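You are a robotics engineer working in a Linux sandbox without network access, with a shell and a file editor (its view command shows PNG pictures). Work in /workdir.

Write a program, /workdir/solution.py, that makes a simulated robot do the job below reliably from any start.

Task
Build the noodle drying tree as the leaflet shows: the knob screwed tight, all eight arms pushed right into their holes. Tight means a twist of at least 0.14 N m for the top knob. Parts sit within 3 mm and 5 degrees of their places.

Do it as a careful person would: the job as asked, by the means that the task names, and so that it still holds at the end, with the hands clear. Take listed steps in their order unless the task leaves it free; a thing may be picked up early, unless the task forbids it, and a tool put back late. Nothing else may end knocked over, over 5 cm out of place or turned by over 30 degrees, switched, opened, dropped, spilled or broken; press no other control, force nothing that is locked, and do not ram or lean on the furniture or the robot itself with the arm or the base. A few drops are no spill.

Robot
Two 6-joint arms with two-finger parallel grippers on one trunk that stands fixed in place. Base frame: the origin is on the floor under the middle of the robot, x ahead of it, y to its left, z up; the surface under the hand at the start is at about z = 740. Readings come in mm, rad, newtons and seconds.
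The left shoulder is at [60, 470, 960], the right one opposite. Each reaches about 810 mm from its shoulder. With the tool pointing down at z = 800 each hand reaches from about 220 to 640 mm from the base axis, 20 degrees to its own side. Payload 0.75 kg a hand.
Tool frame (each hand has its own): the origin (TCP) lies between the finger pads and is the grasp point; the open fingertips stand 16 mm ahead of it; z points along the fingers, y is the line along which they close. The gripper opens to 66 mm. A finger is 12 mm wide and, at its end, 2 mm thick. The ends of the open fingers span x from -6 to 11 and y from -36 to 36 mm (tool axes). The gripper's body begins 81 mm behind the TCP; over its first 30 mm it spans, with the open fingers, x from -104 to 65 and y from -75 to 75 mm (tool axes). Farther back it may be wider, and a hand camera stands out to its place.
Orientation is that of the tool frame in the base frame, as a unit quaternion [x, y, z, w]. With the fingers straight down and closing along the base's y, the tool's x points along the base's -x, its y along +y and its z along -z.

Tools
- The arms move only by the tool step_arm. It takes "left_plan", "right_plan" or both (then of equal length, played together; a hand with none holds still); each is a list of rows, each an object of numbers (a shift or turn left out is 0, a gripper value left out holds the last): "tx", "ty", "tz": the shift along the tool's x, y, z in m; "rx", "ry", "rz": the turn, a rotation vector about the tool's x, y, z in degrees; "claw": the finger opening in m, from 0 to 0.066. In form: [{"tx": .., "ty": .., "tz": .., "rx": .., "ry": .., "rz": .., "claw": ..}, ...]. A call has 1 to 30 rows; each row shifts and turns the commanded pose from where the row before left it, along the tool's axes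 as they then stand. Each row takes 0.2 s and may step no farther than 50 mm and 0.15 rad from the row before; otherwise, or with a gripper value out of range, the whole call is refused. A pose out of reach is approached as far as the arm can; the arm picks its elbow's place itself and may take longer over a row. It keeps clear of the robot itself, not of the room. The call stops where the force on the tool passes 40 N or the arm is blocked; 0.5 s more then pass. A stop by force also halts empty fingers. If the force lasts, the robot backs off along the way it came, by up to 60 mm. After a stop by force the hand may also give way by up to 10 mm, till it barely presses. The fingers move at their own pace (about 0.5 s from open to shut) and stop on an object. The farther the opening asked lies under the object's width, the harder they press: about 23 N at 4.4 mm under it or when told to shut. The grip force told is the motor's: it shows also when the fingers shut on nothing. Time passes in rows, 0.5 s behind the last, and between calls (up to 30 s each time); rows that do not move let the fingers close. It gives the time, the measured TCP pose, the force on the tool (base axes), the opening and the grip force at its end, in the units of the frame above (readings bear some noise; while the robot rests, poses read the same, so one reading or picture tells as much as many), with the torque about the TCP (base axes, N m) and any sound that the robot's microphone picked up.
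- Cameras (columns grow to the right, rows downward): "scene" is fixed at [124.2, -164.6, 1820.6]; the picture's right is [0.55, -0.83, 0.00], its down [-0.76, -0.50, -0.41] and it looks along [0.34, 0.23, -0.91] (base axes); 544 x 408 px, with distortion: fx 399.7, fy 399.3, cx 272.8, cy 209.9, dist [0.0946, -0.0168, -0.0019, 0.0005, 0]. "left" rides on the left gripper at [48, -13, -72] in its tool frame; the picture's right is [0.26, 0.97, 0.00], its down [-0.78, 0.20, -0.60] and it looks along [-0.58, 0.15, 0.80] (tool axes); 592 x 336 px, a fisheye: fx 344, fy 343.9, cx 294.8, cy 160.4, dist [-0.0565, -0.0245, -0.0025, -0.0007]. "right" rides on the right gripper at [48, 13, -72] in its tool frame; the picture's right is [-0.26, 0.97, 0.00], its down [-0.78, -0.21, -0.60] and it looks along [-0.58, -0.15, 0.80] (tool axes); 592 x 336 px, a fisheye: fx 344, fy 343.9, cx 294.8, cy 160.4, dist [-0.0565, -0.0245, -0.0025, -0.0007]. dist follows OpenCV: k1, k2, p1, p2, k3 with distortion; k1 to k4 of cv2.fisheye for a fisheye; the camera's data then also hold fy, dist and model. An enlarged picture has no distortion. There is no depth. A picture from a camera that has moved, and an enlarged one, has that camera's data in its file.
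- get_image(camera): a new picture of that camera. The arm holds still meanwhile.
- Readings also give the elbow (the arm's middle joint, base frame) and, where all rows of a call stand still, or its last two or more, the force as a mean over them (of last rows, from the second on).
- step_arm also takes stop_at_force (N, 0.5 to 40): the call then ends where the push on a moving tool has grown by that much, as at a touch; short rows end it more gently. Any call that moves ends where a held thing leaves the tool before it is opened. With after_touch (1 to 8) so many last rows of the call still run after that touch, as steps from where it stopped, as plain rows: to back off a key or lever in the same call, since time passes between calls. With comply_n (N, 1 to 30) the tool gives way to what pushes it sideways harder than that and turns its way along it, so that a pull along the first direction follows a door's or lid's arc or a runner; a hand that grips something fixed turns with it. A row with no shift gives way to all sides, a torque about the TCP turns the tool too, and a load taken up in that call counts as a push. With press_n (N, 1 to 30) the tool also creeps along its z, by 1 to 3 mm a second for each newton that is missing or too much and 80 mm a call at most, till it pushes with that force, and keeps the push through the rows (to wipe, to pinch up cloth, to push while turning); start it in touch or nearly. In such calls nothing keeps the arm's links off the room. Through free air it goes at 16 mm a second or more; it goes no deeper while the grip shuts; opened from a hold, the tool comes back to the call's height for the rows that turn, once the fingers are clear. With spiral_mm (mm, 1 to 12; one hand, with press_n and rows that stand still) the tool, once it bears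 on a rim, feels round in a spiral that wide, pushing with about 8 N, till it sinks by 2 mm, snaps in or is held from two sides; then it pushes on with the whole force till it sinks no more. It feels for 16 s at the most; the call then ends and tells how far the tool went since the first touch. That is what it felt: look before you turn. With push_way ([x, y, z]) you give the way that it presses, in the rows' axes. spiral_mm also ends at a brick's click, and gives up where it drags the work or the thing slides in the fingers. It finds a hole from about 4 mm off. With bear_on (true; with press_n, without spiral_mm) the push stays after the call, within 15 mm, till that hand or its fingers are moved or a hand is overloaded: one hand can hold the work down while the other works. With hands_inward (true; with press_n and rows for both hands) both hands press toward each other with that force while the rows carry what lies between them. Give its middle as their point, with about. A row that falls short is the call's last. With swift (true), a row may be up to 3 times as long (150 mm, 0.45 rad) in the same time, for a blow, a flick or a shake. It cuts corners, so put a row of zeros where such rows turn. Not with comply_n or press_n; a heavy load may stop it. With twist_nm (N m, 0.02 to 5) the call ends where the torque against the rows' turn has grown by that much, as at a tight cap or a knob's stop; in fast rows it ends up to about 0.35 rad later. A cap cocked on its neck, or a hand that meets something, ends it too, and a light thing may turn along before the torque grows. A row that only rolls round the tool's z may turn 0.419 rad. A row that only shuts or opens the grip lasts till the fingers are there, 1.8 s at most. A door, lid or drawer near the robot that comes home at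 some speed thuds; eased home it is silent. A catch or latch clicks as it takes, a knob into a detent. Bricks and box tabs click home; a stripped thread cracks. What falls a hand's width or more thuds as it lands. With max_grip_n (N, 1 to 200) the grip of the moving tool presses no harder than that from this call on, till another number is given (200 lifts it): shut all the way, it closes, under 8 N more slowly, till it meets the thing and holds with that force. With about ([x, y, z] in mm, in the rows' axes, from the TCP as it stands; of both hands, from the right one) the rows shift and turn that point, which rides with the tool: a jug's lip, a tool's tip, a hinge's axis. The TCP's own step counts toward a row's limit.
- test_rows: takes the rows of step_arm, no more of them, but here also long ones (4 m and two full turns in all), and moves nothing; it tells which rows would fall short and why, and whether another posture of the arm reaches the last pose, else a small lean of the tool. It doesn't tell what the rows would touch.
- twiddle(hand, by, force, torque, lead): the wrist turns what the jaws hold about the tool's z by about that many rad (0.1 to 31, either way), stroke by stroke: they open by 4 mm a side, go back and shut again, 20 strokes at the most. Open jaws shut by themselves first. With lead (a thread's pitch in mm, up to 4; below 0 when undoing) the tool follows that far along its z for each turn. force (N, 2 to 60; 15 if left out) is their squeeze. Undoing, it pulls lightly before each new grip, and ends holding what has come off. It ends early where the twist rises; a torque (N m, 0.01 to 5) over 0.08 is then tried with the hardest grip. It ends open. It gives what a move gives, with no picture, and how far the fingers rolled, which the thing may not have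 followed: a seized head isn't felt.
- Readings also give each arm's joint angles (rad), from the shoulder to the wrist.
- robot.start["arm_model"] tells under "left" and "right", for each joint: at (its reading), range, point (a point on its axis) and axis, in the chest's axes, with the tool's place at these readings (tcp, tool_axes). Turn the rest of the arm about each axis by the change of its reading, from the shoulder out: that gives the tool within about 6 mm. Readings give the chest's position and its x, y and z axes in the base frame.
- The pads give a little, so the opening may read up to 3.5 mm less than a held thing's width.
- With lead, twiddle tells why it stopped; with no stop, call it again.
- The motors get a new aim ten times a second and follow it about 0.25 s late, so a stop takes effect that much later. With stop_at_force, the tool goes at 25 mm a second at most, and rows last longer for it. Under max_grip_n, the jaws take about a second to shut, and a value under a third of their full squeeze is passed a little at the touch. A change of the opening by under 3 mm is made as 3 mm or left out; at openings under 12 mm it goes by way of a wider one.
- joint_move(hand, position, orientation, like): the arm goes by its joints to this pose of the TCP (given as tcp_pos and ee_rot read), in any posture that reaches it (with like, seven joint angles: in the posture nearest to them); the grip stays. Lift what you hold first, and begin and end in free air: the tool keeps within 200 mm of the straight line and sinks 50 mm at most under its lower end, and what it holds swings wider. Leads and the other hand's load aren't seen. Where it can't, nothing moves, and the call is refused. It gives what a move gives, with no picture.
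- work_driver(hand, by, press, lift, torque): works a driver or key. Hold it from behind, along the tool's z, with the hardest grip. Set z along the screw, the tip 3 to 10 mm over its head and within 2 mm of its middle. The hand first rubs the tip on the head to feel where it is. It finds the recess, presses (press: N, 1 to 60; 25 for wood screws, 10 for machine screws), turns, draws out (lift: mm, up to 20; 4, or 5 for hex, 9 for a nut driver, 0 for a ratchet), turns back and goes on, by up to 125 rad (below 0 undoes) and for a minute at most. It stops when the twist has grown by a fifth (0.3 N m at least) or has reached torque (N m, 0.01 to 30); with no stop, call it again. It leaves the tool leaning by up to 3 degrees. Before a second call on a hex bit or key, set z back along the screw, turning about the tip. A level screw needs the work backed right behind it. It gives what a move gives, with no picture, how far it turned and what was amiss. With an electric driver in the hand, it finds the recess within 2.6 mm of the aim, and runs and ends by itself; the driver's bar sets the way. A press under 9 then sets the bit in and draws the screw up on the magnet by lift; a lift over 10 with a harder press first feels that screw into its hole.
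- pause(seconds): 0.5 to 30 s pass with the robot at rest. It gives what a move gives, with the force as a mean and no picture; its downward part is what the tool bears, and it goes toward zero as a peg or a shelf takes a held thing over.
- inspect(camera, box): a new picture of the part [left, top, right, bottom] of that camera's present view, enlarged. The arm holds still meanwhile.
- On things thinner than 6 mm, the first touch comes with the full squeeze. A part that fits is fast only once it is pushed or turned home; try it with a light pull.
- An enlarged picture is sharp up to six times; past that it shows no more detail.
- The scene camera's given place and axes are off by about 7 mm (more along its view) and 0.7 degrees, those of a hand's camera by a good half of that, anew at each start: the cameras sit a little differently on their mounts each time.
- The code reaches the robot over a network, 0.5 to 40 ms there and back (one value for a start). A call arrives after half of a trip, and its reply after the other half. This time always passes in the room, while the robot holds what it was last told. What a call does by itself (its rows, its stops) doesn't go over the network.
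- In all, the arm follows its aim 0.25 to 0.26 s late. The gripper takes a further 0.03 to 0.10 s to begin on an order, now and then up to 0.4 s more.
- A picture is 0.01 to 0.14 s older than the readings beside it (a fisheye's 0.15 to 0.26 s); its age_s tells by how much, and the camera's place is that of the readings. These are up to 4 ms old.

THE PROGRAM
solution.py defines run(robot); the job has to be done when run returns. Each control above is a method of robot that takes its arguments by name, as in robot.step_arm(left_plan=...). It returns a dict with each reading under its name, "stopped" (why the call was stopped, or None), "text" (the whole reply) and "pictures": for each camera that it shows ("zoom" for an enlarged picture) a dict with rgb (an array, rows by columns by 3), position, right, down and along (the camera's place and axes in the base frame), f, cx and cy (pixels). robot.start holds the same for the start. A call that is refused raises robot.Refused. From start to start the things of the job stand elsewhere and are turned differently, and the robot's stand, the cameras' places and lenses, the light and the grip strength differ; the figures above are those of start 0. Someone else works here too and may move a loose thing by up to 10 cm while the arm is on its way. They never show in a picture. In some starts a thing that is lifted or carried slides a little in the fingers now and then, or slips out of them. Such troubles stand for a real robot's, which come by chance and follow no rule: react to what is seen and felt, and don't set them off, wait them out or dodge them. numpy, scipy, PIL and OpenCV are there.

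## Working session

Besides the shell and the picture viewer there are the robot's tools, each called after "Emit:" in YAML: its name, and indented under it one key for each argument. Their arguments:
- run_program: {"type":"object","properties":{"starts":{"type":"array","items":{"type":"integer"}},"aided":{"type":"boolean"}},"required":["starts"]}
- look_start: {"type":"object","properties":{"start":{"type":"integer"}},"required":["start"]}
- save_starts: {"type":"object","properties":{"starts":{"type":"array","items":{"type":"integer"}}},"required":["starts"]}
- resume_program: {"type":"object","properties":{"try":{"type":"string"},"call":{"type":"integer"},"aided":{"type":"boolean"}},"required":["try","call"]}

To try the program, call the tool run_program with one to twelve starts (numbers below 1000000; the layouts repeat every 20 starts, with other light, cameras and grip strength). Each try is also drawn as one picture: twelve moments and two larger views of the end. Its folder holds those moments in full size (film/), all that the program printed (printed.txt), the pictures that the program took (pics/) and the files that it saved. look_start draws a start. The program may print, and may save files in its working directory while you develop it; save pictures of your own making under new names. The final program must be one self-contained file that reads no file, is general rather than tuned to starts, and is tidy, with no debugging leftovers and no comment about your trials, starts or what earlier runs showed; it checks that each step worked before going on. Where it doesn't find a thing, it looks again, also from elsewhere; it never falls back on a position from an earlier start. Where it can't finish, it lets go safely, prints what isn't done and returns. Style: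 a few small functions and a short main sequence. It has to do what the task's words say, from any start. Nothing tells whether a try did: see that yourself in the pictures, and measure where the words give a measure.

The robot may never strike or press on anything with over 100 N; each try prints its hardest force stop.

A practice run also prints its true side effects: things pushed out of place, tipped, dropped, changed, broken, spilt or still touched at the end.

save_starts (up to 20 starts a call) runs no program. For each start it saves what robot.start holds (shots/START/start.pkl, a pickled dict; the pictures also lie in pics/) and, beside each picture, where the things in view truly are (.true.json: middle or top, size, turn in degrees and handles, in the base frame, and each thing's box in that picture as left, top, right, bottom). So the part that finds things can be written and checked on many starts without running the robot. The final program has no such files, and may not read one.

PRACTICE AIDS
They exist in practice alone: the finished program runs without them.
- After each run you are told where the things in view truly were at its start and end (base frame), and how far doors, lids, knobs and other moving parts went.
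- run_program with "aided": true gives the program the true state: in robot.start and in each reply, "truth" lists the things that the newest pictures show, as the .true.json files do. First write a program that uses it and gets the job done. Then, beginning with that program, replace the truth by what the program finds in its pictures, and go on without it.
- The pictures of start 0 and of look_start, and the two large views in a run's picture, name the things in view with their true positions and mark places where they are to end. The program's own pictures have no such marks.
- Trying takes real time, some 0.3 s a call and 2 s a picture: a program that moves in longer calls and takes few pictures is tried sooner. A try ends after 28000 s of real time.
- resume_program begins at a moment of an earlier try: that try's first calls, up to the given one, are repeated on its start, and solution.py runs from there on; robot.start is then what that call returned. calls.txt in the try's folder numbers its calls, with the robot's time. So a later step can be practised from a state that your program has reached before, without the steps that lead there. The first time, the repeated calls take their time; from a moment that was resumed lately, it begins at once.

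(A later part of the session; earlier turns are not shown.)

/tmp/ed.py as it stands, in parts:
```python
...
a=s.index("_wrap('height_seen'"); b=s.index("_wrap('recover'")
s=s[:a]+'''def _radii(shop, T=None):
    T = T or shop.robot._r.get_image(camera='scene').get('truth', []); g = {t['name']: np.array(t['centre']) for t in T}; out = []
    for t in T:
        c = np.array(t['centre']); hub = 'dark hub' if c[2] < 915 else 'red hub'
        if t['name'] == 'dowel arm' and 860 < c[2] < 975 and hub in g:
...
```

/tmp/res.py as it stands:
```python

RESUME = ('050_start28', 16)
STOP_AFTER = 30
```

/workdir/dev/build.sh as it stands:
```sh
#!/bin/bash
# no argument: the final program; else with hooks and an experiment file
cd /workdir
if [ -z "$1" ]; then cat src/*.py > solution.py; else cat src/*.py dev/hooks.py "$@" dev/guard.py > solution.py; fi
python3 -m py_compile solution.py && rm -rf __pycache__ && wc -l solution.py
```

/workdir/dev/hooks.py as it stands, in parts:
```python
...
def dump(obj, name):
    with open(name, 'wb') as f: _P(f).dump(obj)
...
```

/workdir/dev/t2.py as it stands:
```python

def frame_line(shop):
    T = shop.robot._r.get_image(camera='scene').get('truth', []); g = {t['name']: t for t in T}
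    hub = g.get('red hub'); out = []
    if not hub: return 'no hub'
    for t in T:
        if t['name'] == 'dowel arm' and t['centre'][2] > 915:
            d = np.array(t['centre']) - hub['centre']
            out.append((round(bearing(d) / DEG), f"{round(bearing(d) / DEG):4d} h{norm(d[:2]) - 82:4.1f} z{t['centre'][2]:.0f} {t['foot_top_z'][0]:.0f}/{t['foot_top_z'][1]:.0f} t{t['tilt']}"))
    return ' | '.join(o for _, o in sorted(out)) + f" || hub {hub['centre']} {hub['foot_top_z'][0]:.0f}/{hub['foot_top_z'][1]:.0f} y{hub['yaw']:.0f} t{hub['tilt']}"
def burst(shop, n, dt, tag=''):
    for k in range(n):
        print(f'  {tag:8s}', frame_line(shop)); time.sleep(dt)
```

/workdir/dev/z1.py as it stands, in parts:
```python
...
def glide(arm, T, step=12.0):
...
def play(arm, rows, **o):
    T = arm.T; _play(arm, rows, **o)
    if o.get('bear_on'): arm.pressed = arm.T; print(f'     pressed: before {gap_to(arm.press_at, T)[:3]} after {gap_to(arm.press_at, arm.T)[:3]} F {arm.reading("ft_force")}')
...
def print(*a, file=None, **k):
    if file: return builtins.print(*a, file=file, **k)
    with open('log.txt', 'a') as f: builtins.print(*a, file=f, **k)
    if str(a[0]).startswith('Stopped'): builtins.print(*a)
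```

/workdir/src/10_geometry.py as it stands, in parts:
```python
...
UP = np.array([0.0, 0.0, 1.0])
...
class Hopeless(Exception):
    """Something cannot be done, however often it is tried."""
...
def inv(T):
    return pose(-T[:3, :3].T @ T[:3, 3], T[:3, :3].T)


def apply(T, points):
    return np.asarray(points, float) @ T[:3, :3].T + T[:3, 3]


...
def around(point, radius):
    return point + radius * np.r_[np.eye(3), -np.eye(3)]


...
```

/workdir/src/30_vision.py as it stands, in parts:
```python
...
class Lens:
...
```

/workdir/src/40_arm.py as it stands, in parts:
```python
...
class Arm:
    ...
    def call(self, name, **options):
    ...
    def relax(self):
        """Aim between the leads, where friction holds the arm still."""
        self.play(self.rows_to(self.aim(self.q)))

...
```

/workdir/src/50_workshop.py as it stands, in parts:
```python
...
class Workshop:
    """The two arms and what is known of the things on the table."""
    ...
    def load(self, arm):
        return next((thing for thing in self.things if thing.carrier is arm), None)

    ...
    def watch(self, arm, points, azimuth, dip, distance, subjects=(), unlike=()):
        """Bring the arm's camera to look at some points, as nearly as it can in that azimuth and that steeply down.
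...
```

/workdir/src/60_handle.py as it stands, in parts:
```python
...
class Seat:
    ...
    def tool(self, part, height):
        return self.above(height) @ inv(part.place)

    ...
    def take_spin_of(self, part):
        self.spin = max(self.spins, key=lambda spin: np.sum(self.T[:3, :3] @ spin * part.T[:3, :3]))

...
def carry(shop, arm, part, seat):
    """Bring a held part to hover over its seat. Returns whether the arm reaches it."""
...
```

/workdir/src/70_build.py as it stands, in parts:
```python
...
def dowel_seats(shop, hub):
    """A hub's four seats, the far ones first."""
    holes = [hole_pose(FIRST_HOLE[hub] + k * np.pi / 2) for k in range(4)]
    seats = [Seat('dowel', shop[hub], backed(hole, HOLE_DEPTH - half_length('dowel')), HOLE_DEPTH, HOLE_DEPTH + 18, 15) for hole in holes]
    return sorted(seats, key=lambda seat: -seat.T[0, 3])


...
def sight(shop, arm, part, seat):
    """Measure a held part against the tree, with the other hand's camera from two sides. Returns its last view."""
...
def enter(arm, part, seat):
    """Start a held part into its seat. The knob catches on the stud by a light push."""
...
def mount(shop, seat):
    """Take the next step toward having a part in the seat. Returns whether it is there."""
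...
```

```bash
cd /workdir/runs/062_start28 && ls pics | head -50; tail -n +1343 calls.txt | head -70 | cut -c1-120; head -60 moves.txt | cut -c1-200 | tail -32
```

```text
1413_scene.json
1413_scene.png
1417_zoom.json
1417_zoom.png
1422_zoom.json
1422_zoom.png
1441_zoom.json
1441_zoom.png
1445_zoom.json
1445_zoom.png
1447_right.json
1447_right.png
1455_zoom.json
1455_zoom.png
1464_scene.json
1464_scene.png
1466_scene.json
1466_scene.png
1468_scene.json
1468_scene.png
1469_scene.json
1469_scene.png
1472_scene.json
1472_scene.png
1474_scene.json
1474_scene.png
1477_scene.json
1477_scene.png
1478_scene.json
1478_scene.png
1479_scene.json
1479_scene.png
1487_zoom.json
1487_zoom.png
1491_zoom.json
1491_zoom.png
1492_scene.json
1492_scene.png
1496_zoom.json
1496_zoom.png
1500_zoom.json
1500_zoom.png
1501_scene.json
1501_scene.png
1509_zoom.json
1509_zoom.png
1518_scene.json
1518_scene.png
1520_scene.json
1520_scene.png
1343 2413.6 s joint_move
1344 2418.3 s step_arm
1345 2419.3 s pause
1346 2419.3 s inspect
1347 2421.0 s step_arm
1348 2421.7 s joint_move
1349 2424.0 s step_arm
1350 2425.1 s pause
1351 2425.1 s inspect
1352 2426.8 s step_arm
1353 2428.3 s step_arm
1354 2429.9 s step_arm
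1355 2431.4 s step_arm
1356 2433.5 s step_arm
1357 2435.0 s step_arm
1358 2436.6 s step_arm
1359 2438.1 s step_arm
1360 2439.2 s step_arm
1361 2441.3 s step_arm
1362 2442.2 s joint_move
1363 2447.9 s step_arm
1364 2449.6 s step_arm
1365 2450.3 s step_arm
1366 2451.5 s joint_move
1367 2458.0 s step_arm
1368 2460.3 s step_arm
1369 2461.3 s pause
1370 2461.4 s inspect
1371 2462.2 s joint_move
1372 2466.6 s step_arm
1373 2467.6 s pause
1374 2467.6 s inspect
1375 2468.6 s pause
1376 2468.6 s get_image
1377 2470.9 s step_arm
1378 2472.4 s step_arm
1379 2474.5 s step_arm
1380 2476.1 s step_arm
1381 2477.6 s step_arm
1382 2479.5 s step_arm
1383 2480.5 s pause
1384 2480.5 s inspect
1385 2482.2 s step_arm
1386 2483.0 s joint_move
1387 2486.7 s step_arm
1388 2488.2 s step_arm
1389 2489.8 s step_arm
1390 2491.9 s step_arm
1391 2493.4 s step_arm
1392 2494.9 s step_arm
1393 2494.9 s get_image
1394 2497.0 s step_arm
1395 2497.1 s get_image
1396 2499.8 s step_arm
1397 2499.8 s get_image
1398 2499.8 s get_image
1399 2500.5 s step_arm
1400 2501.7 s step_arm
1401 2501.7 s get_image
1402 2504.0 s step_arm
1403 2504.1 s get_image
1404 2504.8 s joint_move
1405 2507.8 s step_arm
1406 2507.8 s get_image
1407 2507.8 s get_image
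1408 2507.9 s get_image
1409 2508.8 s joint_move
1410 2515.3 s step_arm
1411 2518.0 s step_arm
1412 2518.9 s joint_move
1384 l __enter__>steadying>settle len 3.5 miss [0.8 0.1 0.8] 0.1 dq [-0.06  0.03 -0.18 -0.06  0.08  0.07] F [ 4.4 -7.1  3. ] gap 0.0
1385 l __enter__>steadying>settle len 1.1 miss [-0.4 -0.2 -0.4] 0.4 dq [ 0.09  0.04 -0.09 -0.3   0.08 -0.02] F [ 7.2 -8.3  2.6] gap 0.0
1387 r push_in>glide>glide len 11.0 miss [-0.9 -0.4 -0.5] 0.2 dq [-0.15 -0.13  0.24  0.22 -0.17 -0.15] F [-6.5 -7.4  1.3] gap 7.8
1389 r set_gap 36 -> 35.7 moved [-0.6  0.8  0. ] F [4.6 4.3 2.1]
1390 r let_go>glide>glide len 45.0 miss [-1.1  1.3 -2.5] 0.1 dq [-0.31  0.12  0.36  0.07 -0.6  -0.33] F [ 0.5  2.8 -7. ] gap 35.7
1392 l steadying>glide>glide len 25.0 miss [-0.3 -0.6 -1.2] 0.4 dq [ 0.03  0.33 -0.46 -0.11  0.44  0.01] F [-1.6  1.7 -6.2] gap 0.0
1395 l is_seated>park>travel len 723.0 miss [ 1.6 -0.1  0.1] 0.4 dq [ 0.15  0.45 -0.39  0.13  0.26 -0.16] F [3.7 2.7 1. ] gap 0.0
1397 r see_in_hub>watch>travel len 142.6 miss [0.8 0.5 1.6] 0.6 dq [ 0.09 -0.1  -0.28 -0.06 -0.17 -0.12] F [ -8.5 -10.7  -9.8] gap 35.7
1398 r set_gap 66 -> 65.7 moved [0.  0.1 0.1] F [-7.3 -9.  -7.9]
1402 r see_in_hub>watch>travel len 141.5 miss [-0.2  1.2 -0.5] 0.4 dq [-0.61  0.19 -0.16  0.43 -0.11 -0.74] F [8.3 4.5 4.6] gap 65.7
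1406 r see_in_hub>watch>travel len 278.2 miss [-1.  -0.6  0.5] 0.2 dq [-0.11 -0.29  0.35  0.23 -0.04  0.04] F [-16.2 -15.5 -12.3] gap 65.7
1410 r see_in_hub>watch>travel len 154.4 miss [ 1.8 -0.3 -0.6] 0.2 dq [ 0.1   0.37 -0.48  0.11  0.24  0.13] F [16.   9.1  4.7] gap 65.7
1414 r choose_hand>park>travel len 495.0 miss [ 0.9 -0.2 -0.6] 0.5 dq [-0.24  0.47 -0.27  0.2   0.25 -0.2 ] F [ 6.8 -2.8  2.9] gap 65.7
1415 l set_gap 25 -> 25.0 moved [-0.4  0.3 -0.1] F [2.  3.1 1.7]
1418 l push_home>come_up>travel len 638.5 miss [1.1 0.8 4.4] 0.3 dq [-0.08  0.43 -1.73 -0.14  0.89  0.57] F [ 2.7 -1.7  0.7] gap 25.0
1421 r set_gap 0 -> 0.0 moved [ 0.2 -0.2  0.1] F [ 1.5 -1.9 -3. ]
1424 r __enter__>steadying>travel len 577.3 miss [ 1.4 -0.7  1.1] 0.3 dq [ 0.12  0.05 -0.28  0.18  0.25 -0.22] F [-3.5 -6.2 -4.7] gap 0.0
1425 r __enter__>steadying>settle len 6.3 miss [0.2 0.5 1.3] 0.2 dq [-0.04 -0.02 -0.17  0.08  0.05 -0.07] F [4.  4.2 3.3] gap 0.0
1426 r __enter__>steadying>settle len 1.1 miss [ 0.3 -0.7 -0.1] 0.3 dq [-0.02  0.02 -0.08  0.33  0.23 -0.21] F [ 0.3  0.2 -1.5] gap 0.0
1427 r steadying>glide>glide len 14.7 miss [ 0.3 -1.8  2. ] 0.4 dq [-0.01 -0.27 -0.04  0.56  0.38 -0.57] F [1.8 0.4 6.5] gap 0.0
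1428 r __enter__>steadying>settle len 6.0 miss [-0.1 -0.3  0.4] 0.3 dq [ 0.02  0.05 -0.26 -0.05  0.49 -0.06] F [4.6 6.5 3.6] gap 0.0
1430 l close_on>glide>glide len 32.5 miss [ 2.3  0.9 -5. ] 0.4 dq [-0.16  0.62 -0.31 -0.15 -0.06  0.01] F [ 7.4 -4.7  5.8] gap 25.0
1431 l push_home>close_on>settle len 5.5 miss [ 0.9  0.7 -3.3] 0.3 dq [-0.08  0.27  0.07 -0.09 -0.08  0.  ] F [-8.1  7.7 -5.7] gap 25.0
1432 l push_home>close_on>settle len 3.5 miss [-0.4 -1.2  0.4] 0.2 dq [ 0.13  0.09 -0.25 -0.06 -0.02  0.01] F [-12.9  10.8  -6.3] gap 25.0
1433 l push_home>close_on>settle len 1.4 miss [-0.8 -0.   0.4] 0.4 dq [ 0.05  0.21 -0.5  -0.    0.48 -0.05] F [-2.6  1.3 -1.8] gap 25.0
1434 l close_on>glide>glide len 23.3 miss [-1.  -0.7  0.5] 0.3 dq [ 0.17 -0.65  1.12 -0.15 -0.79 -0.15] F [ 3.7 -3.   5.7] gap 25.0
1435 l push_home>close_on>settle len 3.1 miss [-0.3 -0.6  1.3] 0.1 dq [ 0.08  0.11 -0.47 -0.1   0.26  0.35] F [11.5 -8.6  4. ] gap 25.0
1436 l push_home>close_on>settle len 1.2 miss [ 0.   0.1 -0. ] 0.1 dq [ 0.01 -0.15  0.29 -0.04 -0.2  -0.  ] F [-0.5  0.8 -1.9] gap 25.0
1437 l set_gap 0 -> 7.8 moved [ 0.2 -0.   0.1] F [-4.6  3.5  0.9]
1438 l push_in>glide>glide len 6.1 miss [2.4 2.4 0.5] 0.3 dq [-0.25  0.32 -0.81 -0.27  0.62  0.22] F [-0.9  2.6 -7.5] gap 7.8
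1440 l set_gap 36 -> 35.7 moved [ 0.6  0.1 -0.4] F [ 9.7 -7.   1.8]
1441 l let_go>glide>glide len 45.0 miss [-0.6 -0.6 -1.8] 0.2 dq [ 0.06  0.01  0.34  0.07 -0.21 -0.08] F [-0.7 -1.2 -6.7] gap 35.7
```

```bash
cd /workdir && for r in 054 055 056; do echo "=== $r"; grep -v "fit " runs/${r}_start28/log.txt | cut -c1-190 | head -64; done
```

```text
=== 054
[1339 t2419 c1] locate dowel [ 514.8  -476.71  761.29] z[ 0.99 -0.11  0.  ] yaw 83.9  | TRUE dowel [506.0, -475.0, 762.0] y-6.0 t0 [758.0, 767.0]
[1339 t2419 c1] take dowel right lean 75 h 17 open 25 at [ 514.8  -476.71  761.29]
     gap 7.8 miss [ 0.15  0.   -0.24] [ 0.06  0.38 -0.13]
[1377 t2482 c4]   height 10.0 off [-0.18 -0.85] tilt [0.21 0.29] TRUE h 10.0 dz 0.0 hub [369.0, -75.0, 948.0] y88.0 dowel y42.0 t1
[1380 t2485 c4]   height 1.9 off [0.32 1.09] tilt [0.16 0.33] TRUE h 1.5 dz 0.0 hub [369.0, -75.0, 948.0] y86.0 dowel y43.0 t1
[1383 t2489 c5]   height -0.3 off [0.28 1.12] tilt [0.5  0.72] TRUE h -1.3 dz 0.0 hub [370.0, -74.0, 948.0] y88.0 dowel y42.0 t1
  pushed   -138 h-1.3 z948 943/953 t1 |   43 h 0.1 z943 932/954 t109 |  136 h 9.9 z938 922/954 t34 || hub [370.0, -74.0, 948.0] 935/961 y88 t2
press lean 50 -40
  over     -137 h-0.6 z949 944/953 t1 |   44 h-0.7 z943 931/954 t109 |  137 h 8.6 z938 922/954 t34 || hub [371.0, -72.0, 948.0] 935/961 y88 t2
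press [ 0.6  -1.63  2.95] [-1.7  -0.17  0.27] [  9.9 -11.9  14.4]
  pressed  -137 h-0.6 z948 944/953 t1 |   43 h 0.1 z943 932/954 t109 |  136 h 9.2 z939 923/955 t34 || hub [371.0, -72.0, 948.0] 935/961 y88 t2
  pressed  -137 h-0.6 z948 944/953 t1 |   43 h 0.1 z943 932/954 t109 |  136 h 9.2 z939 923/955 t34 || hub [371.0, -72.0, 948.0] 935/961 y88 t2
  wiggle   -137 h-0.6 z948 944/953 t1 |   43 h-0.6 z943 933/954 t108 |  136 h 8.5 z939 923/955 t35 || hub [371.0, -73.0, 948.0] 935/961 y87 t1
  wiggle   -138 h 0.1 z948 943/953 t1 |   43 h-0.6 z943 933/954 t108 |  136 h 9.2 z939 924/955 t35 || hub [372.0, -72.0, 948.0] 935/961 y87 t1
  wiggle   -138 h-0.5 z949 944/954 t1 |   43 h 0.1 z942 931/954 t109 |  136 h 9.2 z938 922/955 t34 || hub [372.0, -73.0, 948.0] 935/962 y87 t2
  wiggle   -138 h-0.5 z949 945/954 t1 |   43 h 0.1 z942 931/954 t109 |  136 h 9.9 z938 922/955 t34 || hub [372.0, -73.0, 948.0] 935/962 y87 t2
  wiggle   -138 h-0.5 z949 944/954 t1 |   43 h-0.6 z943 933/954 t108 |  135 h 9.2 z939 923/955 t35 || hub [371.0, -73.0, 948.0] 935/961 y87 t1
  open     -137 h 0.8 z945 936/953 t3 |   43 h-0.6 z945 936/954 t108 |  136 h 9.2 z939 923/954 t24 || hub [369.0, -75.0, 948.0] 936/960 y87 t0
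  open     -137 h 0.8 z945 936/953 t3 |   43 h-0.6 z945 936/954 t108 |  136 h 9.2 z939 923/954 t24 || hub [369.0, -75.0, 948.0] 936/960 y87 t0
  open     -137 h 0.8 z945 936/953 t3 |   43 h-0.6 z945 936/954 t108 |  136 h 9.2 z939 923/954 t24 || hub [369.0, -75.0, 948.0] 936/960 y87 t0
  open     -137 h 0.8 z945 936/953 t3 |   43 h-0.6 z945 936/954 t108 |  136 h 9.2 z939 923/954 t24 || hub [369.0, -75.0, 948.0] 936/960 y87 t0
  later    -137 h 0.8 z945 936/953 t3 |   43 h-0.6 z945 936/954 t108 |  136 h 9.2 z939 923/954 t24 || hub [369.0, -75.0, 948.0] 936/960 y87 t0
  later    -137 h 0.8 z945 936/953 t3 |   42 h 0.1 z945 936/954 t108 |  136 h 9.9 z939 923/954 t24 || hub [369.0, -75.0, 948.0] 936/960 y87 t0
  away     -137 h 0.8 z945 936/953 t3 |   42 h 0.1 z945 936/954 t108 |  136 h 9.9 z939 923/954 t23 || hub [369.0, -75.0, 948.0] 936/960 y87 t0
  lifted   -137 h 0.8 z945 936/953 t3 |   42 h 0.1 z945 936/954 t108 |  136 h 9.9 z938 922/954 t23 || hub [369.0, -75.0, 948.0] 936/960 y87 t0
  lifted   -137 h 0.8 z945 936/953 t3 |   42 h 0.1 z945 936/954 t108 |  136 h 9.9 z938 922/954 t23 || hub [369.0, -75.0, 948.0] 936/960 y87 t0
  lifted   -137 h 0.8 z945 936/953 t3 |   42 h 0.1 z945 936/954 t108 |  136 h 9.9 z938 922/954 t23 || hub [369.0, -75.0, 948.0] 936/960 y87 t0
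  lifted   -137 h 0.8 z945 936/953 t3 |   42 h 0.1 z945 936/954 t108 |  136 h 9.9 z938 922/954 t23 || hub [369.0, -75.0, 948.0] 936/960 y87 t0
  end      -137 h 0.8 z945 936/953 t3 |   42 h 0.1 z945 936/954 t108 |  136 h 9.9 z938 922/954 t23 || hub [369.0, -75.0, 948.0] 936/960 y87 t0
  end      -137 h 0.8 z945 936/953 t3 |   42 h 0.1 z945 936/954 t108 |  136 h 9.9 z938 922/954 t23 || hub [369.0, -75.0, 948.0] 936/960 y87 t0
Stopped: enough. Not done: arm, last check of the arms.
=== 055
[1339 t2419 c1] locate dowel [ 514.8  -476.74  761.29] z[ 0.99 -0.11  0.  ] yaw 83.9  | TRUE dowel [506.0, -475.0, 762.0] y-6.0 t0 [758.0, 767.0]
[1339 t2419 c2] take dowel right lean 75 h 17 open 25 at [ 514.8  -476.74  761.29]
     gap 7.8 miss [-0.24  0.   -1.26] [-0.16  0.04 -0.09]
press lean 30 -20
  over     -138 h39.8 z948 941/954 t2 |  -48 h 0.1 z945 935/954 t18 |   43 h 0.1 z945 936/954 t108 |  133 h 0.8 z945 935/955 t36 || hub [369.0, -76.0, 948.0] 936/960 y87 t0
press [ 0.55 -0.26  0.85] [-0.26 -0.12  0.14] [ 12.6 -19.1   5.8]
  pressed  -138 h39.8 z948 941/954 t2 |  -48 h 0.1 z945 935/954 t18 |   43 h 0.1 z945 936/954 t108 |  133 h 0.8 z945 935/955 t36 || hub [369.0, -76.0, 948.0] 936/960 y87 t0
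tilt [0.48 0.47]
  h 14.8 off [-1.77 -0.26] presser [-0.2  0.4  0.5] F [  7.8 -11.5   3.6]
  entered  -138 h16.4 z950 946/955 t0 |  -48 h 0.1 z945 936/954 t16 |   44 h-0.7 z943 932/954 t108 |  133 h 0.1 z945 935/955 t34 || hub [372.0, -73.0, 948.0] 935/962 y88 t2
  h 5.7 off [ 0.2  -1.34] presser [-0.4  0.5  0.9] F [ 7.4 -9.4  2.5]
  half     -138 h 4.4 z949 943/954 t1 |  -49 h 1.0 z945 935/954 t18 |   42 h-0.5 z945 936/954 t108 |  132 h 0.1 z945 935/955 t36 || hub [369.0, -75.0, 948.0] 936/960 y86 t0
  h -4.0 off [-0.98 -1.11] presser [-0.38  0.61  1.23] F [ 6.  -8.5  1.1]
  pushed   -138 h 0.1 z949 945/954 t0 |  -48 h 0.9 z945 936/954 t16 |   42 h-0.5 z943 931/954 t108 |  131 h 0.2 z945 935/955 t34 || hub [373.0, -71.0, 948.0] 935/962 y86 t2
  h -3.7 off [-1.42 -2.19] presser [-0.39  0.61  1.43] F [ 5.3 -8.2  1.8]
  wiggle   -138 h-0.5 z950 945/955 t1 |  -49 h 0.2 z946 937/955 t16 |   42 h-1.3 z942 929/954 t108 |  132 h 0.1 z945 935/955 t33 || hub [372.0, -71.0, 949.0] 935/963 y87 t3
  h -4.5 off [-0.42 -2.45] presser [-0.29  0.61  1.63] F [ 5.2 -8.2  1.6]
  wiggle   -138 h 0.1 z949 944/954 t0 |  -49 h 1.6 z945 937/954 t16 |   42 h-0.5 z942 931/954 t108 |  132 h 0.1 z944 934/955 t34 || hub [372.0, -70.0, 948.0] 935/961 y87 t2
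  h -3.9 off [-0.17  0.48] presser [-0.29  0.71  1.83] F [ 3.8 -7.5  1.5]
  wiggle   -138 h-1.3 z949 944/954 t0 |  -48 h 0.9 z944 935/954 t17 |   42 h 0.1 z943 932/954 t108 |  131 h 0.2 z945 936/955 t35 || hub [373.0, -73.0, 948.0] 935/961 y87 t1
  h -3.4 off [-1.78 -3.46] presser [-0.37  0.72  2.05] F [ 5.5 -7.3  2.1]
  wiggle   -138 h-0.5 z950 945/956 t1 |  -48 h 0.9 z946 938/955 t15 |   43 h-0.6 z942 929/954 t108 |  132 h 0.1 z945 934/955 t33 || hub [371.0, -71.0, 949.0] 934/963 y87 t3
  h -3.9 off [-1.63 -0.91] presser [-0.17  0.82  2.15] F [ 3.6 -6.7  0.9]
  wiggle   -138 h-0.5 z950 945/956 t1 |  -48 h 0.9 z946 937/954 t15 |   43 h-0.6 z941 929/954 t108 |  133 h 0.8 z945 935/955 t33 || hub [373.0, -72.0, 948.0] 934/963 y87 t3
  open     -138 h 0.1 z945 937/953 t3 |  -48 h 0.9 z945 935/954 t18 |   43 h-0.6 z945 937/954 t107 |  133 h 0.8 z945 935/955 t34 || hub [369.0, -75.0, 948.0] 936/960 y87 t0
  open     -138 h 0.1 z945 937/953 t3 |  -48 h 0.9 z945 935/954 t18 |   43 h-0.6 z945 936/954 t107 |  133 h 0.8 z945 935/955 t34 || hub [369.0, -75.0, 948.0] 936/960 y87 t0
  open     -138 h 0.1 z945 937/953 t3 |  -48 h 0.9 z945 935/954 t18 |   43 h-0.6 z945 936/954 t107 |  133 h 0.8 z945 935/955 t34 || hub [369.0, -75.0, 948.0] 936/960 y87 t0
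  open     -138 h 0.1 z945 937/953 t3 |  -48 h 0.9 z945 935/954 t18 |   43 h-0.6 z945 936/954 t107 |  133 h 0.8 z945 935/955 t34 || hub [369.0, -75.0, 948.0] 936/960 y87 t0
  later    -138 h 0.1 z945 937/953 t3 |  -48 h 0.9 z945 935/954 t18 |   43 h-0.6 z945 936/954 t107 |  133 h 0.8 z945 935/955 t34 || hub [369.0, -75.0, 948.0] 936/960 y87 t0
  later    -138 h 0.1 z945 937/953 t3 |  -48 h 0.9 z945 935/954 t18 |   43 h-0.6 z945 936/954 t107 |  133 h 0.8 z945 935/955 t34 || hub [369.0, -75.0, 948.0] 936/960 y87 t0
  h 8.5 off [-42.68   0.48] presser [-0.3   0.72  2.84] F [ 3.8 -5.5  0.3]
  away     -138 h 0.1 z945 937/953 t3 |  -48 h 0.9 z945 935/954 t18 |   43 h-0.6 z945 936/954 t107 |  133 h 0.8 z945 935/955 t34 || hub [369.0, -75.0, 948.0] 936/960 y87 t0
  lifted   -138 h 0.1 z945 937/953 t3 |  -48 h 0.9 z945 935/954 t18 |   43 h-0.6 z945 936/954 t107 |  133 h 0.8 z945 935/955 t34 || hub [369.0, -75.0, 948.0] 936/960 y87 t0
  lifted   -138 h 0.1 z945 937/953 t3 |  -48 h 0.9 z945 935/954 t18 |   43 h-0.6 z945 936/954 t107 |  133 h 0.8 z945 935/955 t34 || hub [369.0, -75.0, 948.0] 936/960 y87 t0
  lifted   -138 h 0.1 z945 937/953 t3 |  -48 h 0.9 z945 935/954 t18 |   43 h-0.6 z945 936/954 t107 |  133 h 0.8 z945 935/955 t34 || hub [369.0, -75.0, 948.0] 936/960 y87 t0
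  lifted   -138 h 0.1 z945 937/953 t3 |  -48 h 0.9 z945 935/954 t18 |   43 h-0.6 z945 936/954 t107 |  133 h 0.8 z945 935/955 t34 || hub [369.0, -75.0, 948.0] 936/960 y87 t0
  end      -138 h 0.1 z945 937/953 t3 |  -48 h 0.9 z945 935/954 t18 |   43 h-0.6 z945 936/954 t107 |  133 h 0.8 z945 935/955 t34 || hub [369.0, -75.0, 948.0] 936/960 y87 t0
  end      -138 h 0.1 z945 937/953 t3 |  -48 h 0.9 z945 935/954 t18 |   43 h-0.6 z945 936/954 t107 |  133 h 0.8 z945 935/955 t34 || hub [369.0, -75.0, 948.0] 936/960 y87 t0
Stopped: enough. Not done: arm, last check of the arms.
=== 056
[1339 t2419 c1] locate dowel [ 514.73 -476.77  761.29] z[ 0.99 -0.11  0.  ] yaw 83.9  | TRUE dowel [506.0, -475.0, 762.0] y-6.0 t0 [758.0, 767.0]
[1339 t2419 c2] take dowel right lean 75 h 17 open 25 at [ 514.73 -476.77  761.29]
     gap 7.8 miss [-0.59  0.   -0.19] [ 0.06  0.04 -0.02]
press lean 30 -20
  over     -137 h37.6 z950 945/956 t1 |  -48 h 0.1 z945 935/954 t19 |   43 h 0.1 z945 936/954 t108 |  133 h 0.8 z945 935/955 t36 || hub [369.0, -76.0, 948.0] 936/960 y88 t0
time_s: 2482.8 / left_tcp_pos: [375.2, -74.5, 1011.8] / left_ee_rot: [0.599, 0.764, -0.149, 0.188] / left_ft_force: [6.5, -11.0, 7.9] / left_mean force: [7.04, -9.9, 7.08] / left_still press
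press [ 0.78 -0.52  1.09] [-0.62 -0.66  0.49] [  6.5 -11.    7.9]
  pressed  -137 h37.6 z950 945/956 t1 |  -48 h 1.5 z945 935/954 t19 |   43 h-0.6 z945 936/954 t108 |  133 h 0.1 z945 936/955 t36 || hub [369.0, -76.0, 948.0] 936/960 y88 t0
  h 16.3 off [-0.93  0.35] presser [-0.12 -0.04 -0.12] F [  8.4 -12.6  11.2]
  entered  -137 h15.7 z949 944/953 t0 |  -48 h 1.5 z944 935/954 t18 |   43 h-0.6 z945 935/954 t108 |  133 h-0.6 z945 936/955 t36 || hub [369.0, -76.0, 948.0] 936/960 y88 t0
  h 6.6 off [-0.3   0.17] presser [-0.22  0.06 -0.12] F [ 10.5 -15.4  14.4]
  half     -137 h 6.5 z948 943/953 t0 |  -48 h 0.9 z945 935/954 t18 |   42 h-0.5 z945 936/954 t108 |  132 h 0.1 z945 936/955 t36 || hub [369.0, -76.0, 948.0] 936/960 y87 t0
  h -0.7 off [-0.54  0.73] presser [ 0.09  0.26 -0.12] F [ 6.8 -9.4  9.7]
  pushed   -137 h-0.6 z948 943/953 t1 |  -47 h 0.8 z944 935/954 t18 |   44 h-0.7 z945 935/954 t108 |  133 h 0.1 z945 935/954 t36 || hub [370.0, -76.0, 948.0] 936/960 y88 t0
  h -0.6 off [ 1.31 -0.1 ] presser [ 0.42  0.2  -0.2 ] F [  7.8 -11.1  10.9]
  wiggle   -138 h-0.5 z947 941/952 t1 |  -49 h 1.6 z944 935/954 t19 |   43 h-0.6 z945 936/954 t108 |  132 h 0.9 z945 935/954 t36 || hub [370.0, -76.0, 948.0] 936/960 y87 t0
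  open     -138 h-0.5 z945 937/953 t3 |  -48 h 0.9 z944 934/954 t19 |   43 h-0.6 z945 936/954 t108 |  132 h 1.5 z945 935/955 t36 || hub [370.0, -77.0, 948.0] 936/960 y87 t0
  open     -138 h-0.5 z945 937/953 t3 |  -48 h 0.9 z944 934/954 t19 |   43 h-0.6 z945 936/954 t108 |  132 h 1.5 z945 935/955 t36 || hub [370.0, -77.0, 948.0] 936/960 y87 t0
  h -0.4 off [ 1.11 -0.53] presser [ 0.16 -0.08 -0.15] F [ 11.1 -16.6  13.6]
  later    -138 h-0.5 z945 937/953 t3 |  -48 h 1.5 z944 935/954 t19 |   42 h 0.1 z945 936/954 t108 |  132 h 0.9 z945 935/955 t36 || hub [369.0, -77.0, 948.0] 936/960 y87 t0
  h -0.5 off [-0.78  0.42] presser [-0.23  0.23 -0.14] F [ 1.4 -1.8  7.5]
  grip     -137 h-0.6 z945 937/953 t3 |  -47 h 1.5 z945 935/954 t19 |   43 h 0.1 z946 938/954 t107 |  134 h 0.8 z945 935/955 t37 || hub [369.0, -76.0, 948.0] 936/961 y87 t1
  h -0.7 off [0.4  0.34] presser [-0.23  0.23 -0.24] F [ 10.5 -15.4  16.7]
  wiggle   -137 h-0.6 z944 935/952 t3 |  -47 h 1.5 z945 935/954 t20 |   43 h 0.1 z948 941/955 t107 |  134 h 0.8 z945 934/955 t38 || hub [369.0, -76.0, 948.0] 935/961 y87 t2
  open     -137 h-0.6 z945 937/953 t3 |  -46 h 2.2 z944 934/954 t18 |   44 h 0.8 z945 936/954 t108 |  134 h 0.8 z945 935/955 t36 || hub [369.0, -77.0, 948.0] 936/960 y87 t0
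  open     -137 h-0.6 z945 937/953 t3 |  -46 h 2.2 z944 934/954 t18 |   44 h 0.0 z945 936/954 t108 |  134 h 0.8 z945 935/955 t36 || hub [369.0, -77.0, 948.0] 936/960 y87 t0
  h -0.8 off [0.42 0.76] presser [-0.2  -0.23 -0.21] F [ 11.8 -17.3  17.1]
  later    -137 h-0.6 z945 937/953 t3 |  -46 h 2.2 z944 934/954 t18 |   44 h 0.0 z945 936/954 t108 |  134 h 0.8 z945 935/955 t36 || hub [369.0, -77.0, 948.0] 936/960 y87 t0
  h -0.9 off [ 0.64 -0.39] presser [-0.2  -0.24 -0.11] F [ 3.1 -4.2  9.8]
  grip     -138 h-0.5 z945 938/953 t3 |  -48 h 1.5 z945 935/954 t19 |   42 h-0.5 z946 937/954 t107 |  132 h 1.5 z945 935/955 t36 || hub [369.0, -77.0, 948.0] 936/960 y87 t0
  h -1.2 off [0.59 0.07] presser [-0.3  -0.24 -0.11] F [ 5.9 -8.7 13.4]
  wiggle   -138 h-0.5 z945 938/953 t3 |  -47 h 0.8 z945 935/954 t19 |   42 h 0.1 z946 937/954 t107 |  133 h 2.2 z945 935/955 t37 || hub [369.0, -77.0, 948.0] 936/960 y87 t0
  open     -138 h-0.5 z945 937/953 t3 |  -48 h 1.5 z944 935/954 t18 |   42 h 0.1 z945 936/954 t107 |  132 h 1.5 z945 935/955 t36 || hub [369.0, -77.0, 948.0] 936/960 y87 t0
  open     -138 h-0.5 z945 937/953 t3 |  -48 h 1.5 z944 935/954 t18 |   42 h 0.1 z945 936/954 t107 |  132 h 1.5 z945 935/955 t36 || hub [369.0, -77.0, 948.0] 936/960 y87 t0
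  h -1.5 off [0.54 0.1 ] presser [-0.39 -0.33 -0.2 ] F [0.1 1.4 7.7]
  later    -138 h-1.3 z945 937/953 t3 |  -48 h 1.5 z944 935/954 t18 |   42 h 0.1 z945 936/954 t107 |  132 h 1.5 z945 935/955 t36 || hub [369.0, -77.0, 948.0] 936/960 y87 t0
  h -0.9 off [ 0.6  -0.21] presser [-0.49 -0.13 -0.1 ] F [ 3.9 -6.8 11.8]
  grip     -138 h-0.5 z945 937/953 t3 |  -49 h 1.0 z945 935/954 t19 |   42 h 0.1 z946 937/954 t108 |  132 h 2.3 z945 935/955 t37 || hub [369.0, -77.0, 948.0] 936/961 y87 t1
  h -0.2 off [1.2  0.71] presser [-0.67 -0.12 -0.18] F [ 10.6 -13.8  15.6]
  wiggle   -137 h-0.6 z945 937/953 t3 |  -48 h 2.3 z944 935/954 t19 |   42 h 0.1 z946 938/954 t107 |  132 h 1.5 z945 935/955 t38 || hub [368.0, -77.0, 948.0] 936/961 y88 t1
  open     -138 h 0.1 z945 937/953 t3 |  -48 h 0.9 z944 935/954 t18 |   43 h 0.1 z945 936/954 t107 |  133 h 2.2 z945 935/955 t36 || hub [369.0, -77.0, 948.0] 936/960 y88 t0
  open     -138 h 0.1 z945 937/953 t3 |  -48 h 0.9 z944 935/954 t18 |   43 h 0.1 z945 936/954 t107 |  133 h 2.2 z945 935/955 t36 || hub [369.0, -77.0, 948.0] 936/960 y88 t0
  h -0.3 off [1.44 0.27] presser [-0.67 -0.02 -0.18] F [  7.7 -13.2  15. ]
  later    -138 h 0.1 z945 937/953 t3 |  -48 h 0.9 z944 935/954 t18 |   43 h 0.1 z945 936/954 t108 |  133 h 2.2 z945 934/955 t36 || hub [369.0, -77.0, 948.0] 936/960 y88 t0
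  lifted   -137 h-0.6 z945 937/953 t3 |  -48 h 2.3 z944 935/954 t18 |   42 h 0.1 z945 936/954 t108 |  132 h 1.5 z945 935/955 t36 || hub [368.0, -77.0, 948.0] 936/960 y88 t0
  lifted   -137 h-0.6 z945 937/953 t3 |  -48 h 2.3 z944 935/954 t18 |   42 h 0.1 z945 936/954 t108 |  132 h 1.5 z945 935/955 t36 || hub [368.0, -77.0, 948.0] 936/960 y88 t0
  h -0.0 off [1.72 0.61] presser [-0.61  0.7   0.28] F [-13.4  20.5  -6.6]
  off      -137 h-0.6 z945 937/953 t3 |  -48 h 1.5 z945 936/954 t18 |   43 h 0.8 z945 935/954 t108 |  132 h 1.5 z944 934/955 t36 || hub [368.0, -76.0, 948.0] 936/960 y88 t0
  h -0.9 off [-0.07 -0.16] presser [-0.62  0.4   0.28] F [-10.1  15.6  -4.6]
  grip     -137 h-0.6 z945 938/953 t2 |  -46 h 2.2 z945 935/954 t18 |   45 h 0.0 z945 936/954 t108 |  134 h 1.5 z944 934/955 t37 || hub [368.0, -76.0, 948.0] 936/960 y88 t0
  h -1.1 off [-0.09  0.28] presser [-0.72  0.2   0.28] F [-7.5 12.1 -2.4]
  wiggle   -137 h-0.6 z945 938/953 t2 |  -46 h 2.2 z945 935/954 t19 |   45 h 0.7 z946 937/954 t108 |  134 h 1.5 z945 934/955 t37 || hub [368.0, -76.0, 948.0] 936/960 y88 t0
  open     -137 h-0.6 z945 937/953 t3 |  -46 h 2.2 z944 935/954 t18 |   45 h 0.7 z945 936/954 t108 |  134 h 1.5 z945 934/955 t37 || hub [368.0, -76.0, 948.0] 936/960 y88 t0
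  open     -137 h-0.6 z945 937/953 t3 |  -46 h 2.2 z944 935/954 t18 |   45 h 0.7 z945 936/954 t108 |  134 h 1.5 z945 934/955 t37 || hub [368.0, -76.0, 948.0] 936/960 y88 t0
  h -1.4 off [0.34 0.43] presser [-0.82  0.1  -0.02] F [-7.3  9.3 -0.8]
  later    -137 h-0.6 z945 937/953 t3 |  -46 h 2.2 z944 935/954 t18 |   45 h 0.7 z945 936/954 t108 |  134 h 1.5 z945 934/955 t36 || hub [368.0, -76.0, 948.0] 936/960 y88 t0
  h -0.6 off [ 0.56 -0.46] presser [-0.82  0.   -0.13] F [-5.   7.4 -0.1]
  grip     -137 h-0.6 z945 937/953 t3 |  -47 h 2.9 z944 935/954 t19 |   42 h 0.1 z946 937/954 t108 |  134 h 1.5 z945 934/955 t37 || hub [368.0, -76.0, 948.0] 936/960 y88 t0
  h -0.2 off [0.56 0.19] presser [-0.83 -0.1  -0.13] F [-4.4  7.5  1.7]
  wiggle   -137 h 0.1 z945 938/953 t2 |  -47 h 2.9 z944 934/954 t18 |   42 h 0.1 z945 936/954 t107 |  134 h 1.5 z945 934/955 t36 || hub [368.0, -76.0, 948.0] 936/960 y88 t0
  open     -137 h 0.1 z945 937/953 t3 |  -47 h 2.9 z944 935/954 t18 |   42 h 0.1 z945 936/954 t108 |  134 h 1.5 z944 934/955 t36 || hub [368.0, -76.0, 948.0] 936/960 y88 t0
  open     -137 h 0.1 z945 937/953 t3 |  -47 h 2.9 z944 935/954 t18 |   42 h 0.1 z945 936/954 t108 |  134 h 1.5 z944 934/955 t36 || hub [368.0, -76.0, 948.0] 936/960 y88 t0
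  h -0.0 off [0.16 0.33] presser [-0.83 -0.2  -0.13] F [-3.2  5.9  2. ]
  later    -137 h 0.1 z945 937/953 t3 |  -47 h 2.9 z944 935/954 t18 |   42 h 0.1 z945 936/954 t108 |  134 h 1.5 z944 934/955 t36 || hub [368.0, -76.0, 948.0] 936/960 y88 t0
```

```bash
cd /workdir && grep -h "screwed" runs/050_start*/log.txt; cat > /tmp/x.py <<'EOF'

def film(shop, arm, n, tag, dt=0.0):
    hub = shop['red hub']
    window = Lens(arm.picture).window(apply(inv(arm.T @ arm.camera), around(hub.at + 8 * UP, 45)))
    frames = []
    for k in range(n):
        r = shop.robot.inspect(camera=arm.side, box=window)
        frames.append((r.get('time_s'), r['pictures']['zoom'], r.get('truth')))
        time.sleep(dt)
    with open(f'film_{tag}.pkl', 'wb') as f: pickle.dump(frames, f)
    burst(shop, 1, 0, tag)
def build(shop):
    seat = dowel_seats(shop, 'red hub')[-1]
    shop.step_no = shop.skip
    mount(shop, seat)
    arm, eye = shop.right, shop.left
    part = shop.load(arm)
    carry(shop, arm, part, seat); seat.take_spin_of(part)
    sight(shop, arm, part, seat)
    shop.watch(eye, [shop['red hub'].at + 12 * UP], 0, 0, 170, [t for t in shop.things if t.kind != 'dowel'])
    eye.call('pause', seconds=1)
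    print('eye', (eye.T @ eye.camera)[:3, 3], shop['red hub'].at)
    film(shop, eye, 3, 'rest')
    enter(arm, part, seat)
    film(shop, eye, 6, 'entered')
    arm.glide(seat.tool(part, 8), 1.5)
    film(shop, eye, 6, 'half')
    arm.glide(seat.tool(part, -3), 1.5)
    film(shop, eye, 6, 'pushed')
    arm.relax()
    arm.play([{'claw': 0.036}])
    film(shop, eye, 50, 'open')
    raise Hopeless('enough')
    yield
_build = build
def run(robot):
    try: list(_build(Workshop(robot)))
    except (Trouble, Hopeless) as t: print('Stopped', t)
EOF
dev/build.sh dev/z1.py /tmp/res.py dev/t2.py /tmp/x.py
```

```text
     screwed [-0.3   0.14  0.01] [341.1  -55.42 994.19]
     screwed [ 0.24 -0.12 -0.03] [382.88 -70.49 993.38]
     screwed [ 0.29  0.31 -0.03] [385.34 102.64 993.18]
     screwed [-0.32  0.23 -0.06] [376.09 -76.97 994.25]
     screwed [ 0.06 -0.13 -0.02] [342.6   21.91 992.57]
     screwed [0.31 0.2  0.  ] [361.82  70.21 993.08]
2293 solution.py
```

Emit:
resume_program:
  try: "050_start28"
  call: 1342
  aided: true

```text
start 28: the program ran to its end; ended at 2493 s after 123 calls; force stops 0; side effects: none; picture: runs/063_start28/film.png
truly, at the start (base frame, mm): weighted tree base middle [488.0, -94.0, 756.0], turned -2.0 degrees; square post middle [494.0, 324.0, 765.0], turned -82.0 degrees; long sleeve middle [589.0, 242.0, 798.0], turned 173.0 degrees; dark hub middle [386.0, 245.0, 760.0], turned 158.0 degrees; short sleeve middle [593.0, 85.0, 768.0], turned -144.0 degrees; red hub middle [413.0, 141.0, 760.0], turned 156.0 degrees; thick washer middle [507.0, 193.0, 752.0], turned 90.0 degrees; dowel arm middle [532.0, -231.0, 762.0], turned -6.0 degrees; dowel arm middle [528.0, -266.0, 762.0], turned -6.0 degrees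; dowel arm middle [525.0, -301.0, 762.0], turned -6.0 degrees; dowel arm middle [521.0, -336.0, 762.0], turned -6.0 degrees; dowel arm middle [517.0, -371.0, 762.0], turned -6.0 degrees; dowel arm middle [514.0, -405.0, 762.0], turned -6.0 degrees; dowel arm middle [510.0, -440.0, 762.0], turned -6.0 degrees; dowel arm middle [506.0, -475.0, 762.0], turned -6.0 degrees; top knob middle [449.0, 58.0, 762.0], turned 105.0 degrees
truly, at the end (base frame, mm): weighted tree base middle [369.0, -76.0, 756.0], turned -1.0 degrees; long sleeve middle [369.0, -76.0, 822.0], turned -157.0 degrees; dark hub middle [369.0, -75.0, 884.0], turned 88.0 degrees; short sleeve middle [368.0, -76.0, 916.0], turned -107.0 degrees; red hub middle [368.0, -76.0, 948.0], turned 87.0 degrees; thick washer middle [368.0, -75.0, 964.0], turned 123.0 degrees; dowel arm middle [451.0, -80.0, 881.0], turned -4.0 degrees; dowel arm middle [372.0, 6.0, 881.0], turned 88.0 degrees; dowel arm middle [369.0, -157.0, 881.0], turned 91.0 degrees; dowel arm middle [287.0, -71.0, 881.0], turned -3.0 degrees; dowel arm middle [429.0, -21.0, 945.0], turned -138.0 degrees; dowel arm middle [424.0, -141.0, 944.0], turned -50.0 degrees; dowel arm middle [309.0, -13.0, 944.0], turned 134.0 degrees; dowel arm middle [305.0, -131.0, 944.0], turned 41.0 degrees; top knob middle [369.0, -75.0, 984.0], turned 32.0 degrees; dowel board middle [519.0, -355.0, 751.0], turned -96.0 degrees
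Stopped enough
```

```bash
cd /workdir && cut -c1-215 runs/063_start28/log.txt | tail -8; cat > /tmp/f1.py <<'EOF'
import pickle, numpy as np, cv2, sys
run=sys.argv[1]
F={t:pickle.load(open(f'/workdir/runs/{run}/film_{t}.pkl','rb')) for t in sys.argv[2:]}
for t,fr in F.items():
    print(t,[f[0] for f in fr], fr[0][1]['rgb'].shape, fr[0][1]['f'], [f[1].get('age_s') for f in fr[:5]])
cv2.imwrite('/tmp/a.png', np.hstack([cv2.resize(F[t][k][1]['rgb'][:,:,::-1],None,fx=1.2,fy=1.2) for t,k in (('rest',0),('open',-1))]))
EOF
python3 /tmp/f1.py 063_start28 rest entered half pushed open
```

```text
       fit sight base 0.81 d [0.73 0.74 0.28] [-0.    0.   -0.14] | dowel 0.83 d [-1.49 -1.83  1.54] [-0.09  0.09  0.1 ]
eye [ 300.61   57.36 1031.58] [377.26 -74.93 948.32]
  rest     -137 h37.6 z952 946/958 t14 |  -48 h 0.1 z945 935/954 t18 |   43 h 0.1 z945 936/954 t108 |  133 h 0.8 z945 935/955 t36 || hub [369.0, -76.0, 948.0] 936/960 y87 t0
  entered  -138 h14.3 z948 942/953 t14 |  -48 h 0.1 z945 935/954 t19 |   43 h 0.1 z945 936/954 t108 |  133 h 0.8 z945 935/955 t37 || hub [369.0, -76.0, 948.0] 936/960 y87 t0
  half     -137 h 6.5 z949 943/954 t14 |  -46 h 0.8 z945 936/954 t18 |   44 h 0.0 z944 934/954 t108 |  134 h 0.8 z945 935/955 t36 || hub [369.0, -76.0, 948.0] 936/961 y89 t1
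  pushed   -138 h-0.5 z948 942/954 t14 |  -49 h 0.2 z945 936/954 t18 |   43 h-0.6 z944 934/954 t108 |  132 h 0.9 z944 934/954 t36 || hub [370.0, -74.0, 948.0] 935/960 y87 t1
  open     -139 h 1.6 z944 935/954 t18 |  -49 h 3.8 z944 933/954 t18 |   42 h 0.1 z945 936/954 t111 |  133 h 4.3 z944 933/955 t36 || hub [368.0, -76.0, 948.0] 936/960 y87 t0
Stopped enough
rest [None, None, None] (592, 592, 3) 1247.7 [0.21, 0.206, 0.226]
entered [None, None, None, None, None, None] (592, 592, 3) 1256.0 [0.224, 0.211, 0.208, 0.228, 0.224]
half [None, None, None, None, None, None] (592, 592, 3) 1264.4 [0.218, 0.205, 0.225, 0.202, 0.198]
pushed [None, None, None, None, None, None] (592, 592, 3) 1266.8 [0.227, 0.213, 0.21, 0.23, 0.227]
open [None, None, None, None, None, None, None, None, None, None, None, None, None, None, None, None, None, None, None, None, None, None, None, None, None, None, None, None, None, None, None, None, None, None, None, None, None, None, None, None, None, None, None, None, None, None, None, None, None, None] (592, 592, 3) 1264.4 [0.207, 0.203, 0.223, 0.22, 0.207]
```

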